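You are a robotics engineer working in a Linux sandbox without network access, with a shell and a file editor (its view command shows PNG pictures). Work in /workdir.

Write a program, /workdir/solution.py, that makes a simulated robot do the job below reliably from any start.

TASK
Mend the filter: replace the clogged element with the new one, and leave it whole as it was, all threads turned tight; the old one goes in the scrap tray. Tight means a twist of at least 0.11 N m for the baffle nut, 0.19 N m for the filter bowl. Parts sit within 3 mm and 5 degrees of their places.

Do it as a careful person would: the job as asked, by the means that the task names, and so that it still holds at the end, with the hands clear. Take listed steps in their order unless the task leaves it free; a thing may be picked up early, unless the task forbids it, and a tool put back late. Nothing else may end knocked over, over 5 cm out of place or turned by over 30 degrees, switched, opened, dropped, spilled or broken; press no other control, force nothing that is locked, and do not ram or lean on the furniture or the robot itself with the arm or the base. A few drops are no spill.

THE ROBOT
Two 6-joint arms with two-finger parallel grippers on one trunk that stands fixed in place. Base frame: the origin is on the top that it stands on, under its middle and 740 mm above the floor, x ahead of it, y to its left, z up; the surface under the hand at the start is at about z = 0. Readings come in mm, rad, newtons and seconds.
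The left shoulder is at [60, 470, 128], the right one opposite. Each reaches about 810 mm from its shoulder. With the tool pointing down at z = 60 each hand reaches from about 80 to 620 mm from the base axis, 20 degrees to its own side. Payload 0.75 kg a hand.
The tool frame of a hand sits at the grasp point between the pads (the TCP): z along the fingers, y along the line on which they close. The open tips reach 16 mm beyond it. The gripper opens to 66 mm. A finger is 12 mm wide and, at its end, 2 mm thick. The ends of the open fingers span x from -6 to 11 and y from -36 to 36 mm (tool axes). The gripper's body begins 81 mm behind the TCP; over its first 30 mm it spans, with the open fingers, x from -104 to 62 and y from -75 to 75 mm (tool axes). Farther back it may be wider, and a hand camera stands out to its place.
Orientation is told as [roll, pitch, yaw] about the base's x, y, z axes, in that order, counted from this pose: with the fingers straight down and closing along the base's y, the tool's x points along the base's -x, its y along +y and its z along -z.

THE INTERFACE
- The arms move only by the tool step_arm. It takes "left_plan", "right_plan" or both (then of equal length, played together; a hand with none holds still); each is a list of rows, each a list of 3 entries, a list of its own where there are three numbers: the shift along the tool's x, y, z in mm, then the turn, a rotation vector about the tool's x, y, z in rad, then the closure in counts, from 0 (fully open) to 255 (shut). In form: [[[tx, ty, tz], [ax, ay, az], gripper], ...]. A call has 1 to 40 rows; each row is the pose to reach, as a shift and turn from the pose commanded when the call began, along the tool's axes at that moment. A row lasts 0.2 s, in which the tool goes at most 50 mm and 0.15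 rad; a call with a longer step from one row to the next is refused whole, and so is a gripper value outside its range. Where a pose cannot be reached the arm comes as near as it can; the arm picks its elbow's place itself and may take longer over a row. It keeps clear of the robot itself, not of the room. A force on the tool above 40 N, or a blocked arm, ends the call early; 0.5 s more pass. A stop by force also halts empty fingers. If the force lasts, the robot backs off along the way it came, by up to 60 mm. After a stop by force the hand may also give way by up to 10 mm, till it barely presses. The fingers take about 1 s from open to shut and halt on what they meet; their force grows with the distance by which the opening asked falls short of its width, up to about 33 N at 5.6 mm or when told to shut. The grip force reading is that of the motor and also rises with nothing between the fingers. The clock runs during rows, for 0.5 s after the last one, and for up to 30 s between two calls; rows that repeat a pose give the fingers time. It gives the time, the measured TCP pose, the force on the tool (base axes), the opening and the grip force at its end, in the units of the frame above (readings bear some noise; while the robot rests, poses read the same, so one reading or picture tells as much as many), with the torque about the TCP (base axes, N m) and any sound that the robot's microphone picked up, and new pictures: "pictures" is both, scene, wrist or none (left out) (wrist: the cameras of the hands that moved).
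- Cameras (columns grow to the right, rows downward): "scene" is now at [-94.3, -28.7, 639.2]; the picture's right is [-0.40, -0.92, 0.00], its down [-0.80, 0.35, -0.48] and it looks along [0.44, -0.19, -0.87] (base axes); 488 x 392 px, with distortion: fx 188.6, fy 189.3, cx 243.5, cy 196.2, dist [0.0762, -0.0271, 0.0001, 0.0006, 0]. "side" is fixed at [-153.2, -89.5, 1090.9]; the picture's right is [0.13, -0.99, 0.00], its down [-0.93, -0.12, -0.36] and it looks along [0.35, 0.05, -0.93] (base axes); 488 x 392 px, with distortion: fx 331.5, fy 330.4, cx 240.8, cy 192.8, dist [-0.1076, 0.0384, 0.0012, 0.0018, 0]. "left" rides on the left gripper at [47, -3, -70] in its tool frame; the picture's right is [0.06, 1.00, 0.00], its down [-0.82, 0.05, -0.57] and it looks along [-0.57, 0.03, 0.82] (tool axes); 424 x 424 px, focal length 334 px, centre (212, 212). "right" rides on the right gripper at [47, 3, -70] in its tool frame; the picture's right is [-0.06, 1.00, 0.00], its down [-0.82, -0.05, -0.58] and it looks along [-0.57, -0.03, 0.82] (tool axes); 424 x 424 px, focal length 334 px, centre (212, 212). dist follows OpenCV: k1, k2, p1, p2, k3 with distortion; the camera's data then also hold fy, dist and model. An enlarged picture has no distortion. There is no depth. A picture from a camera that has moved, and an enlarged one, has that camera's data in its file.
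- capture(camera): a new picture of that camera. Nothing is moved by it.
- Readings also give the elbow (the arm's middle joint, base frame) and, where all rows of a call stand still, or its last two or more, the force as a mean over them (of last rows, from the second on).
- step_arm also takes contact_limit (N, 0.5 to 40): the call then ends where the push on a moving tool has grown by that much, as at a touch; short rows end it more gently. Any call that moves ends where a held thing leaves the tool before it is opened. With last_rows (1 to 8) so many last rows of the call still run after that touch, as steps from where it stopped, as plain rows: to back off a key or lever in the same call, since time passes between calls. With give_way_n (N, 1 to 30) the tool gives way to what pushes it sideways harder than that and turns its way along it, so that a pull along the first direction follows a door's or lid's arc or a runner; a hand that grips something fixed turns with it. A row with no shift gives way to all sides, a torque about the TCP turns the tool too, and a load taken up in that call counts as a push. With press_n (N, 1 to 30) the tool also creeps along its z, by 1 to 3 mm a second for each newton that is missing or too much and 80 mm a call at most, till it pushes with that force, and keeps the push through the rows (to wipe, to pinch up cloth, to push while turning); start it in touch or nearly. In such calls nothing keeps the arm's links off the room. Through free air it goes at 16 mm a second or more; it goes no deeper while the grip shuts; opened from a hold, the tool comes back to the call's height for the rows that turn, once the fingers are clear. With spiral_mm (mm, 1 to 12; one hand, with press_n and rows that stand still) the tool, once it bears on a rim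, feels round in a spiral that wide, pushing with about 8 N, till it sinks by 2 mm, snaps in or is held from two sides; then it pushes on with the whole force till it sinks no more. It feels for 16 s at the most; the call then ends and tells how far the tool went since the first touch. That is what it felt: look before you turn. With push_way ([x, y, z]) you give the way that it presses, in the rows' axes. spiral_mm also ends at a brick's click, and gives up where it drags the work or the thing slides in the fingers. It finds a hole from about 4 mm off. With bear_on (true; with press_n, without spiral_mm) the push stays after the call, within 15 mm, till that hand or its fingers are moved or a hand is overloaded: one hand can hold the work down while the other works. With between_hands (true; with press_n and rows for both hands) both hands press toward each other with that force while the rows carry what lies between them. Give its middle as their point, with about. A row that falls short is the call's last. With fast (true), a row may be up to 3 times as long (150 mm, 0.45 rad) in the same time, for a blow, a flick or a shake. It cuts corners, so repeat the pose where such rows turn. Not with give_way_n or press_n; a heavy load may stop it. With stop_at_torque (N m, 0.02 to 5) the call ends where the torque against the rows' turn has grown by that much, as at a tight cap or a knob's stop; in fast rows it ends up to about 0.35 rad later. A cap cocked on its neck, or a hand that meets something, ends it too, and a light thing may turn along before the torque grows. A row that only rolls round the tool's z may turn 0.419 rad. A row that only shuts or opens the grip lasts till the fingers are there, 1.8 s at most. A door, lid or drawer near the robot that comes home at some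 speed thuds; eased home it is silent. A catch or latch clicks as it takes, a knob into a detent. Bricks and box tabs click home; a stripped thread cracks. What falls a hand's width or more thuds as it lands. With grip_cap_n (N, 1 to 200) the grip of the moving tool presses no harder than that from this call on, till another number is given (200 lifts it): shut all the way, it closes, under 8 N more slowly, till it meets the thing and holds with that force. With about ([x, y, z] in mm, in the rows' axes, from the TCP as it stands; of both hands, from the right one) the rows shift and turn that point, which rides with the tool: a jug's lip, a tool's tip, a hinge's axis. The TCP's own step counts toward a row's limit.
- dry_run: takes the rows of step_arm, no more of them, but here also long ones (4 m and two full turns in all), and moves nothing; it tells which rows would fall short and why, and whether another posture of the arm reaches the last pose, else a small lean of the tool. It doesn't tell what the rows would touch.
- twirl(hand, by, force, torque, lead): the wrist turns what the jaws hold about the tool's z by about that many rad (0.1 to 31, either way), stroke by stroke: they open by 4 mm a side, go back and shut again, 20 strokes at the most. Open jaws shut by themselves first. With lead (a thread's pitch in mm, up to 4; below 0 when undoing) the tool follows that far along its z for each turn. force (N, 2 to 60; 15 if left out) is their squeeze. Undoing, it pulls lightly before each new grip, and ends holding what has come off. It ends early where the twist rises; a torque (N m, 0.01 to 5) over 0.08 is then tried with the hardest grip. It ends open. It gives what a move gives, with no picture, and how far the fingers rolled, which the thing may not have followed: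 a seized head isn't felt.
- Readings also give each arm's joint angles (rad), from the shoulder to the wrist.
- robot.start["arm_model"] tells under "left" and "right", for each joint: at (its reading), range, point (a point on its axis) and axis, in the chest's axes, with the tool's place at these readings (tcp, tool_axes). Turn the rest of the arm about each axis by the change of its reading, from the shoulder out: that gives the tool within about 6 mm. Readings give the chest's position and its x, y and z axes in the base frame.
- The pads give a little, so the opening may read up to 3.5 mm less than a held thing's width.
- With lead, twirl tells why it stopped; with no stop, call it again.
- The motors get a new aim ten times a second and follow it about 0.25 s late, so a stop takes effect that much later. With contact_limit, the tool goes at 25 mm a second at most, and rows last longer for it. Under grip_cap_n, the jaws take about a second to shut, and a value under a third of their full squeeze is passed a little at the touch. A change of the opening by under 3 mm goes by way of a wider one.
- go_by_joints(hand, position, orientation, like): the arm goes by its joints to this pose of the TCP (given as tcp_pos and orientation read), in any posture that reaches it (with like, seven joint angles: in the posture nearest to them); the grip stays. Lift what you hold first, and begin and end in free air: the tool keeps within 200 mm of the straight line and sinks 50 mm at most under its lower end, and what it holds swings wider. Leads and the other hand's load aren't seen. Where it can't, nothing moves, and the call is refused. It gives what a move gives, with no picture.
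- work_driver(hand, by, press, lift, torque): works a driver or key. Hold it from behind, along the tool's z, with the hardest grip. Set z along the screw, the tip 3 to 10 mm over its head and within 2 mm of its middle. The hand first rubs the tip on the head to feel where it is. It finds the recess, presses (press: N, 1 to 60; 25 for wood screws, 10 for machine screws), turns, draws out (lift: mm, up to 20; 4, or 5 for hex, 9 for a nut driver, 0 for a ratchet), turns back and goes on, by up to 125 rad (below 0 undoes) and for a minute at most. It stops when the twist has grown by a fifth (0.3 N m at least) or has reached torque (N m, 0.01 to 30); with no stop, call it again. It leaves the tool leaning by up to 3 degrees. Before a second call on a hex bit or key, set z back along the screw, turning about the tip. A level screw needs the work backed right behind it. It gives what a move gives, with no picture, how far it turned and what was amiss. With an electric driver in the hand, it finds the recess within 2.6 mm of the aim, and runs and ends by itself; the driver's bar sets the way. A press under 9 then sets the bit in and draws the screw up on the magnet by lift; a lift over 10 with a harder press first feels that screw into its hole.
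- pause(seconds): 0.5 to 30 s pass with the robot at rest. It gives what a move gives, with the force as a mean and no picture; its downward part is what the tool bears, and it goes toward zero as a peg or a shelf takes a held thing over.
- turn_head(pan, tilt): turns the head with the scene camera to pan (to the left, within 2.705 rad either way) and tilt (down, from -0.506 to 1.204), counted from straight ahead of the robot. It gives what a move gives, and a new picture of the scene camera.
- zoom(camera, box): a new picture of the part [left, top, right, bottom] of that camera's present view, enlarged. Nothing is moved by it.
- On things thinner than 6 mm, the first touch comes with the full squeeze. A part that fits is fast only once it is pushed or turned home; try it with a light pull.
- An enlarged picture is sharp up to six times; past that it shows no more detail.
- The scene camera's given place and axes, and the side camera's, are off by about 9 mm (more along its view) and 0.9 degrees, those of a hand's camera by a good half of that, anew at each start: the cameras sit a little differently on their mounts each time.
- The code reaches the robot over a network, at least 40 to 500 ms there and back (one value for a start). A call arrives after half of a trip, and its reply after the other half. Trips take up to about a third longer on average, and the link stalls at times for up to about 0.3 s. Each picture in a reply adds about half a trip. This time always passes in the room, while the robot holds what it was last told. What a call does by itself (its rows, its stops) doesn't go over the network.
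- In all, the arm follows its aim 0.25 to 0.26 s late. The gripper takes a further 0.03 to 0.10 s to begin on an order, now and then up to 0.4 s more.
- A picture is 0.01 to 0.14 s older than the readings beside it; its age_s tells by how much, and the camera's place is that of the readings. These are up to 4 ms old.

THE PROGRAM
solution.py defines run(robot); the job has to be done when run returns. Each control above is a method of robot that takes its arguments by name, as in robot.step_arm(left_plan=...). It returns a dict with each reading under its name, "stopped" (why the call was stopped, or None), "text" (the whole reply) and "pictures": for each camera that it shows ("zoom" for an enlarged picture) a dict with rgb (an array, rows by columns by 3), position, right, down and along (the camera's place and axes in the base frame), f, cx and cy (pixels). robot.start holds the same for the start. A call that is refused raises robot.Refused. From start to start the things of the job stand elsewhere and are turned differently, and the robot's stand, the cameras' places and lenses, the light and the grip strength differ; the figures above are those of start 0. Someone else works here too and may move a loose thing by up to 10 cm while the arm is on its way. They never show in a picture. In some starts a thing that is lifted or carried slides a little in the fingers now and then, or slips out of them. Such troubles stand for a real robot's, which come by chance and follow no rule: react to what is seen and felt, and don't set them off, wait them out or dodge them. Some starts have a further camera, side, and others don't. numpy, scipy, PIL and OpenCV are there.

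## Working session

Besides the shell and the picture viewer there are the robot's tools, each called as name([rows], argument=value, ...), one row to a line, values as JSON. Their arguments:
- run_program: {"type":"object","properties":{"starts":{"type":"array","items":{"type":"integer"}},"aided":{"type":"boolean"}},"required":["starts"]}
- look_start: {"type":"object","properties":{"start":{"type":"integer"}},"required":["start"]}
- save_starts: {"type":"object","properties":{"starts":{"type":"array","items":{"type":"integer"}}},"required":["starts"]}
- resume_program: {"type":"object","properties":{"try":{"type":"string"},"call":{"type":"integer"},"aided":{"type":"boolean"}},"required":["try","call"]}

Start 0 reads:
t: 0.0
left_tcp_pos: [300.6, 470.0, 324.6]
left_orientation: [-0.002, 0.012, -0.002]
left_contact_force: [-0.1, 0.2, -0.5]
left_ft_torque: [0.01, -0.01, 0.0]
left_opening: 66.0
left_grasp_force: 0.1
left_joint angles: [-0.002, -0.333, 0.0, 1.588, 0.002, 1.901, -0.003]
left_elbow: [16.1, 468.0, 434.4]
right_tcp_pos: [295.8, -347.4, 357.1]
right_orientation: [-0.005, 0.01, 0.0]
right_contact_force: [0.1, 0.2, 0.1]
right_ft_torque: [0.02, -0.05, -0.01]
right_opening: 66.2
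right_grasp_force: 0.1
right_joint angles: [0.48, -0.213, 0.0, 1.361, 0.0, 2.005, 0.478]
right_elbow: [54.0, -471.7, 434.3]
chest position: [0.1, -0.1, 127.9]
chest axes: [[1.0, -0.0004, 0.0], [0.0004, 1.0, 0.0], [0.0, 0.0, 1.0]]
head pan, tilt: [-0.412, 1.065]
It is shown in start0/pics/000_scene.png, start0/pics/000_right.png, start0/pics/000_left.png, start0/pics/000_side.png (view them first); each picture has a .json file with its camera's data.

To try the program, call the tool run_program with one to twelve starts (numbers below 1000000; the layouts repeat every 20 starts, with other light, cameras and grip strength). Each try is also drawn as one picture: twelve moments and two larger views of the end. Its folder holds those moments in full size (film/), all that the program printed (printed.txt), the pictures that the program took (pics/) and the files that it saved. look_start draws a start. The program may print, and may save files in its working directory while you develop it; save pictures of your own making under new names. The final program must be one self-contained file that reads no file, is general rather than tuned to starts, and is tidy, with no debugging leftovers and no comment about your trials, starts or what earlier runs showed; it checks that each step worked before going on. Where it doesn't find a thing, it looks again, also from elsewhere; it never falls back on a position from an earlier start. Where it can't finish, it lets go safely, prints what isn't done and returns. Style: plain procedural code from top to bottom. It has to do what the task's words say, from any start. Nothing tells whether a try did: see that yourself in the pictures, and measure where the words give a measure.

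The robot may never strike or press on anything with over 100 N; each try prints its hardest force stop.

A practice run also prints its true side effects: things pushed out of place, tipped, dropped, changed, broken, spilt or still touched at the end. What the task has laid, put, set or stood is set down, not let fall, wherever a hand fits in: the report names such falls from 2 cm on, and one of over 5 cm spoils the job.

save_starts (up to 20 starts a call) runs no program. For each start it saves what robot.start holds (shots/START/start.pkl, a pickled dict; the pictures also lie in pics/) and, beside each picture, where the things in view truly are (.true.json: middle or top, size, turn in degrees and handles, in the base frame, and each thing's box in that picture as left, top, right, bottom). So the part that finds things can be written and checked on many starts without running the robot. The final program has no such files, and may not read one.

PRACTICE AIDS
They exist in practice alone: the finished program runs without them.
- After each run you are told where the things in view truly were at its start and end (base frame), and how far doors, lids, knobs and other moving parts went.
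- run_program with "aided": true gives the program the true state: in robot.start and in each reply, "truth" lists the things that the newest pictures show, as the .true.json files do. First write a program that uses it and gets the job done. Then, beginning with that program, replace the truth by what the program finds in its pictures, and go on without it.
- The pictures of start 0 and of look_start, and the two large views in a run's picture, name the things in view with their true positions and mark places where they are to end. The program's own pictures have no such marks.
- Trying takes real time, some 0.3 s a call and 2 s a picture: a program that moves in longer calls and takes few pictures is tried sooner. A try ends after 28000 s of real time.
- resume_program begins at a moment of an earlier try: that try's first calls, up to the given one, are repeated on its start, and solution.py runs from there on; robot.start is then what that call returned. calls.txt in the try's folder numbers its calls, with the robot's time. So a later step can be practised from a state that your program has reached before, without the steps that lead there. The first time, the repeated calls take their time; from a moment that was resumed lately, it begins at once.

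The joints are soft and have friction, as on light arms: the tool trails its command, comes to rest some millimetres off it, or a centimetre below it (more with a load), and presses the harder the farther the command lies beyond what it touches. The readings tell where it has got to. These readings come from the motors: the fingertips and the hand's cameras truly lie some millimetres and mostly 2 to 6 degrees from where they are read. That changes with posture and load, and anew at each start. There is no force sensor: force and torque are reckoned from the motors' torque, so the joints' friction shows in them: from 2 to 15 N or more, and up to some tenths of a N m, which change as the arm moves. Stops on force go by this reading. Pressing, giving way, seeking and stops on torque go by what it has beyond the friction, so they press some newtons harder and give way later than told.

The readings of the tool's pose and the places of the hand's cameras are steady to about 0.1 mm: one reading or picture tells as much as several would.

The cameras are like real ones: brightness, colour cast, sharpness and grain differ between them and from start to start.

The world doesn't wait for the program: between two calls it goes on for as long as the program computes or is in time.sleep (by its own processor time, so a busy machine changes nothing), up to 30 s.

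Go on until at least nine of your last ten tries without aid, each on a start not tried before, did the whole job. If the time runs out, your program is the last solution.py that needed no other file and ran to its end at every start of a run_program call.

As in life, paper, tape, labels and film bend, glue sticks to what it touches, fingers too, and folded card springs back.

```bash
cd /workdir; ls -laR . | head -60; for f in start0/pics/*.json; do echo $f; cat $f; echo; done; nproc; free -g; python3 -V
```

```text
.:
total 16
drwxr-xr-x  4 agent agent 4096 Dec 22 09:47 .
drwxr-xr-x 22 root  root  4096 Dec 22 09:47 ..
drwxr-xr-x  2 agent agent 4096 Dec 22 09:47 pics
drwxr-xr-x  3 agent agent 4096 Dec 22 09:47 start0

./pics:
total 8
drwxr-xr-x 2 agent agent 4096 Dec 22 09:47 .
drwxr-xr-x 4 agent agent 4096 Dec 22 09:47 ..

./start0:
total 12
drwxr-xr-x 3 agent agent 4096 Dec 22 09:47 .
drwxr-xr-x 4 agent agent 4096 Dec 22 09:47 ..
drwxr-xr-x 2 agent agent 4096 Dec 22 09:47 pics

./start0/pics:
total 828
drwxr-xr-x 2 agent agent   4096 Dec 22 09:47 .
drwxr-xr-x 3 agent agent   4096 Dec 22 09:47 ..
-rw-r--r-- 1 agent agent    195 Jan  1  1970 000_left.json
-rw-r--r-- 1 agent agent 186393 Jan  1  1970 000_left.png
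-rw-r--r-- 1 agent agent    198 Jan  1  1970 000_right.json
-rw-r--r-- 1 agent agent 172641 Jan  1  1970 000_right.png
-rw-r--r-- 1 agent agent    273 Jan  1  1970 000_scene.json
-rw-r--r-- 1 agent agent 231329 Jan  1  1970 000_scene.png
-rw-r--r-- 1 agent agent    275 Jan  1  1970 000_side.json
-rw-r--r-- 1 agent agent 224839 Jan  1  1970 000_side.png
start0/pics/000_left.json
{"position": [254.7, 467.4, 395.4], "right": [-0.0579, 0.9983, -0.0002], "down": [0.8236, 0.0479, 0.5651], "along": [0.5641, 0.0325, -0.825], "f": 333.7, "cx": 212.0, "cy": 212.0, "age_s": 0.035}
start0/pics/000_right.json
{"position": [248.6, -344.9, 428.1], "right": [0.0602, 0.9982, -0.0053], "down": [0.8219, -0.0467, 0.5677], "along": [0.5664, -0.0385, -0.8232], "f": 333.7, "cx": 212.0, "cy": 212.0, "age_s": 0.026}
start0/pics/000_scene.json
{"position": [-94.3, -28.7, 639.2], "right": [-0.4015, -0.9159, 0.0], "down": [-0.8011, 0.3511, -0.4848], "along": [0.444, -0.1946, -0.8746], "f": 188.6, "cx": 243.5, "cy": 196.2, "fy": 189.3, "dist": [0.0762, -0.0271, 0.0001, 0.0006, 0], "model": "radial", "age_s": 0.019}
start0/pics/000_side.json
{"position": [-153.2, -89.5, 1090.9], "right": [0.1312, -0.9913, 0.0], "down": [-0.9267, -0.1227, -0.3553], "along": [0.3522, 0.0466, -0.9348], "f": 331.5, "cx": 240.8, "cy": 192.8, "fy": 330.4, "dist": [-0.1076, 0.0384, 0.0012, 0.0018, 0], "model": "radial", "age_s": 0.069}
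2
               total        used        free      shared  buff/cache   available
Mem:               3           0           3           0           0           3
Swap:              0           0           0
Python 3.13.15
```

View /workdir/start0/pics/000_scene.png

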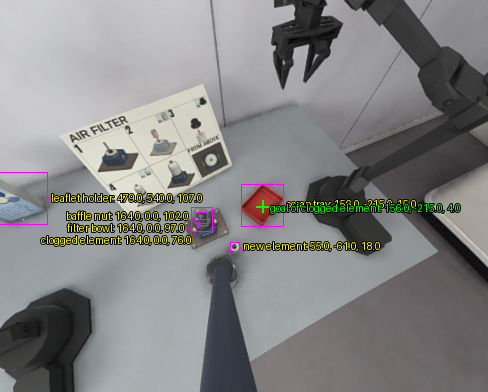

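View /workdir/start0/pics/000_right.png

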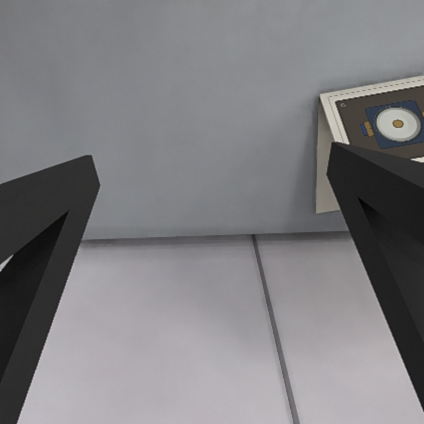

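View /workdir/start0/pics/000_left.png

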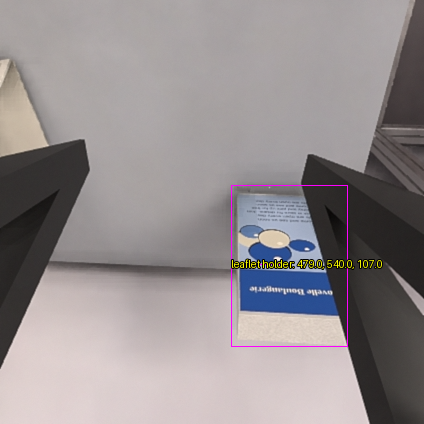

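View /workdir/start0/pics/000_side.png

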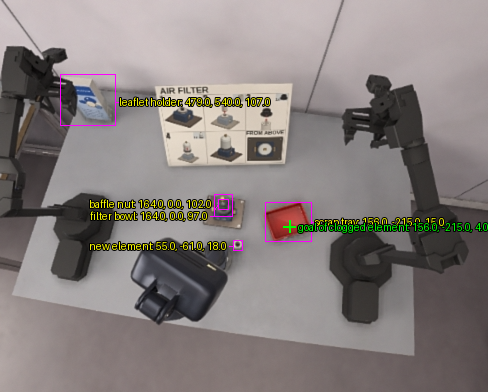

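save_starts(starts=[0,1,2,3,4,5,6,7,8,9,10,11,12,13,14,15,16,17,18,19])

```text
shots/0: start.pkl, pics/000_scene.true.json, pics/000_right.true.json, pics/000_left.true.json, pics/000_side.true.json
shots/1: start.pkl, pics/000_scene.true.json, pics/000_right.true.json, pics/000_left.true.json, pics/000_side.true.json
shots/2: start.pkl, pics/000_scene.true.json, pics/000_right.true.json, pics/000_left.true.json, pics/000_side.true.json
shots/3: start.pkl, pics/000_scene.true.json, pics/000_right.true.json, pics/000_left.true.json, pics/000_side.true.json
shots/4: start.pkl, pics/000_scene.true.json, pics/000_right.true.json, pics/000_left.true.json, pics/000_side.true.json
shots/5: start.pkl, pics/000_scene.true.json, pics/000_right.true.json, pics/000_left.true.json, pics/000_side.true.json
shots/6: start.pkl, pics/000_scene.true.json, pics/000_right.true.json, pics/000_left.true.json, pics/000_side.true.json
shots/7: start.pkl, pics/000_scene.true.json, pics/000_right.true.json, pics/000_left.true.json, pics/000_side.true.json
shots/8: start.pkl, pics/000_scene.true.json, pics/000_right.true.json, pics/000_left.true.json, pics/000_side.true.json
shots/9: start.pkl, pics/000_scene.true.json, pics/000_right.true.json, pics/000_left.true.json, pics/000_side.true.json
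shots/10: start.pkl, pics/000_scene.true.json, pics/000_right.true.json, pics/000_left.true.json, pics/000_side.true.json
shots/11: start.pkl, pics/000_scene.true.json, pics/000_right.true.json, pics/000_left.true.json, pics/000_side.true.json
shots/12: start.pkl, pics/000_scene.true.json, pics/000_right.true.json, pics/000_left.true.json, pics/000_side.true.json
shots/13: start.pkl, pics/000_scene.true.json, pics/000_right.true.json, pics/000_left.true.json, pics/000_side.true.json
shots/14: start.pkl, pics/000_scene.true.json, pics/000_right.true.json, pics/000_left.true.json, pics/000_side.true.json
shots/15: start.pkl, pics/000_scene.true.json, pics/000_right.true.json, pics/000_left.true.json, pics/000_side.true.json
shots/16: start.pkl, pics/000_scene.true.json, pics/000_right.true.json, pics/000_left.true.json, pics/000_side.true.json
shots/17: start.pkl, pics/000_scene.true.json, pics/000_right.true.json, pics/000_left.true.json, pics/000_side.true.json
shots/18: start.pkl, pics/000_scene.true.json, pics/000_right.true.json, pics/000_left.true.json, pics/000_side.true.json
shots/19: start.pkl, pics/000_scene.true.json, pics/000_right.true.json, pics/000_left.true.json, pics/000_side.true.json
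```

```bash
cd /workdir; cat > solution.py <<'E'
from PIL import Image
def run(robot):
    s=robot.start
    print({k:v for k,v in s.items() if k!='pictures'})
    for i,(c,b) in enumerate([('scene',[55,75,235,235]),('scene',[60,110,150,190]),('scene',[120,90,200,170]),('scene',[155,80,235,180]),('scene',[95,150,205,230]),('scene',[170,190,250,270]),('side',[150,75,300,175]),('side',[155,85,225,135]),('side',[200,85,295,135]),('side',[155,120,250,170]),('side',[240,120,295,170]),('side',[190,180,260,255])]):
        r=robot.zoom(camera=c,box=b)
        p=r['pictures']['zoom']
        print({k:v for k,v in p.items() if k!='rgb'},p['rgb'].shape)
    print({k:v for k,v in r.items() if k!='pictures'})
    print(dir(robot))
E
```

```text
(no output)
```

run_program(starts=[0], aided=true)

```text
start 0: the program ran to its end; ended at 2 s after 12 calls; force stops 0; side effects: none; picture: runs/002_start0/film.png
truly, at the start (base frame, mm): new element middle [55.0, -61.0, 18.0], turned -86.0 degrees; baffle nut middle [164.0, 0.0, 102.0], turned -90.0 degrees; filter bowl middle [164.0, 0.0, 97.0], turned -90.0 degrees; clogged element middle [164.0, 0.0, 76.0], turned -90.0 degrees; scrap tray top [156.0, -215.0, 4.0], turned -65.0 degrees; leaflet holder middle [479.0, 540.0, 107.0], turned -90.0 degrees; scrap tray middle [156.0, -215.0, 15.0], turned -65.0 degrees
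truly, at the end (base frame, mm): new element middle [55.0, -61.0, 18.0], turned -86.0 degrees; baffle nut middle [164.0, 0.0, 102.0], turned -90.0 degrees; filter bowl middle [164.0, 0.0, 97.0], turned -90.0 degrees; clogged element middle [164.0, 0.0, 76.0], turned -90.0 degrees; scrap tray top [156.0, -215.0, 4.0], turned -65.0 degrees; leaflet holder middle [479.0, 540.0, 107.0], turned -90.0 degrees; scrap tray middle [156.0, -215.0, 15.0], turned -65.0 degrees
array([-153.2,  -89.5, 1090.9]), 'right': array([ 0.1312, -0.9913,  0.    ]), 'down': array([-0.9267, -0.1227, -0.3553]), 'along': array([ 0.3522,  0.0466, -0.9348]), 'f': 1678.8, 'cx': 210.0, 'cy': 621.2, 'age_s': 0.058} (392, 488, 3)
{'position': array([-153.2,  -89.5, 1090.9]), 'right': array([ 0.1312, -0.9913,  0.    ]), 'down': array([-0.9267, -0.1227, -0.3553]), 'along': array([ 0.3522,  0.0466, -0.9348]), 'f': 1680.4, 'cx': 441.1, 'cy': 441.8, 'age_s': 0.094} (392, 488, 3)
{'position': array([-153.2,  -89.5, 1090.9]), 'right': array([ 0.1312, -0.9913,  0.    ]), 'down': array([-0.9267, -0.1227, -0.3553]), 'along': array([ 0.3522,  0.0466, -0.9348]), 'f': 2560.5, 'cx': 36.0, 'cy': 568.6, 'age_s': 0.063} (392, 488, 3)
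{'position': array([-153.2,  -89.5, 1090.9]), 'right': array([ 0.1312, -0.9913,  0.    ]), 'down': array([-0.9267, -0.1227, -0.3553]), 'along': array([ 0.3522,  0.0466, -0.9348]), 'f': 1715.9, 'cx': 326.4, 'cy': 66.6, 'age_s': 0.099} (392, 488, 3)
{'stopped': None, 'text': '5.18 times; it has an f, cx and cy of its own', '5.18 times; it has an f, cx and cy of its own': '', 'truth': [{'name': 'new element', 'centre': [55.0, -61.0, 18.0], 'size': [28.0, 28.0, 36.0], 'yaw': -86.0, 'tilt': 0, 'foot_top_z': [0.0, 36.0]}, {'name': 'baffle nut', 'centre': [164.0, 0.0, 102.0], 'size': [35.0, 35.0, 17.0], 'yaw': -90.0, 'tilt': 0, 'foot_top_z': [94.0, 111.0]}, {'name': 'filter bowl', 'centre': [164.0, 0.0, 97.0], 'size': [56.0, 56.0, 97.0], 'yaw': -90.0, 'tilt': 0, 'foot_top_z': [48.0, 145.0]}, {'name': 'clogged element', 'centre': [164.0, 0.0, 76.0], 'size': [28.0, 28.0, 36.0], 'yaw': -90.0, 'tilt': 0, 'foot_top_z': [58.0, 94.0]}, {'name': 'scrap tray', 'top': [156.0, -215.0, 4.0], 'size': [124.0, 94.0], 'yaw': -65.0}, {'name': 'leaflet holder', 'centre': [479.0, 540.0, 107.0], 'size': [112.0, 45.0, 214.0], 'yaw': -90.0, 'tilt': 0, 'foot_top_z': [0.0, 215.0]}, {'name': 'scrap tray', 'centre': [156.0, -215.0, 15.0], 'size': [130.0, 100.0, 30.0], 'yaw': -65.0, 'tilt': 0, 'foot_top_z': [0.0, 30.0]}]}
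['Refused', '__class__', '__delattr__', '__dict__', '__dir__', '__doc__', '__eq__', '__firstlineno__', '__format__', '__ge__', '__getattr__', '__getattribute__', '__getstate__', '__gt__', '__hash__', '__init__', '__init_subclass__', '__le__', '__lt__', '__module__', '__ne__', '__new__', '__reduce__', '__reduce_ex__', '__repr__', '__setattr__', '__sizeof__', '__static_attributes__', '__str__', '__subclasshook__', '__weakref__', '_answer', '_n', 'start']
```

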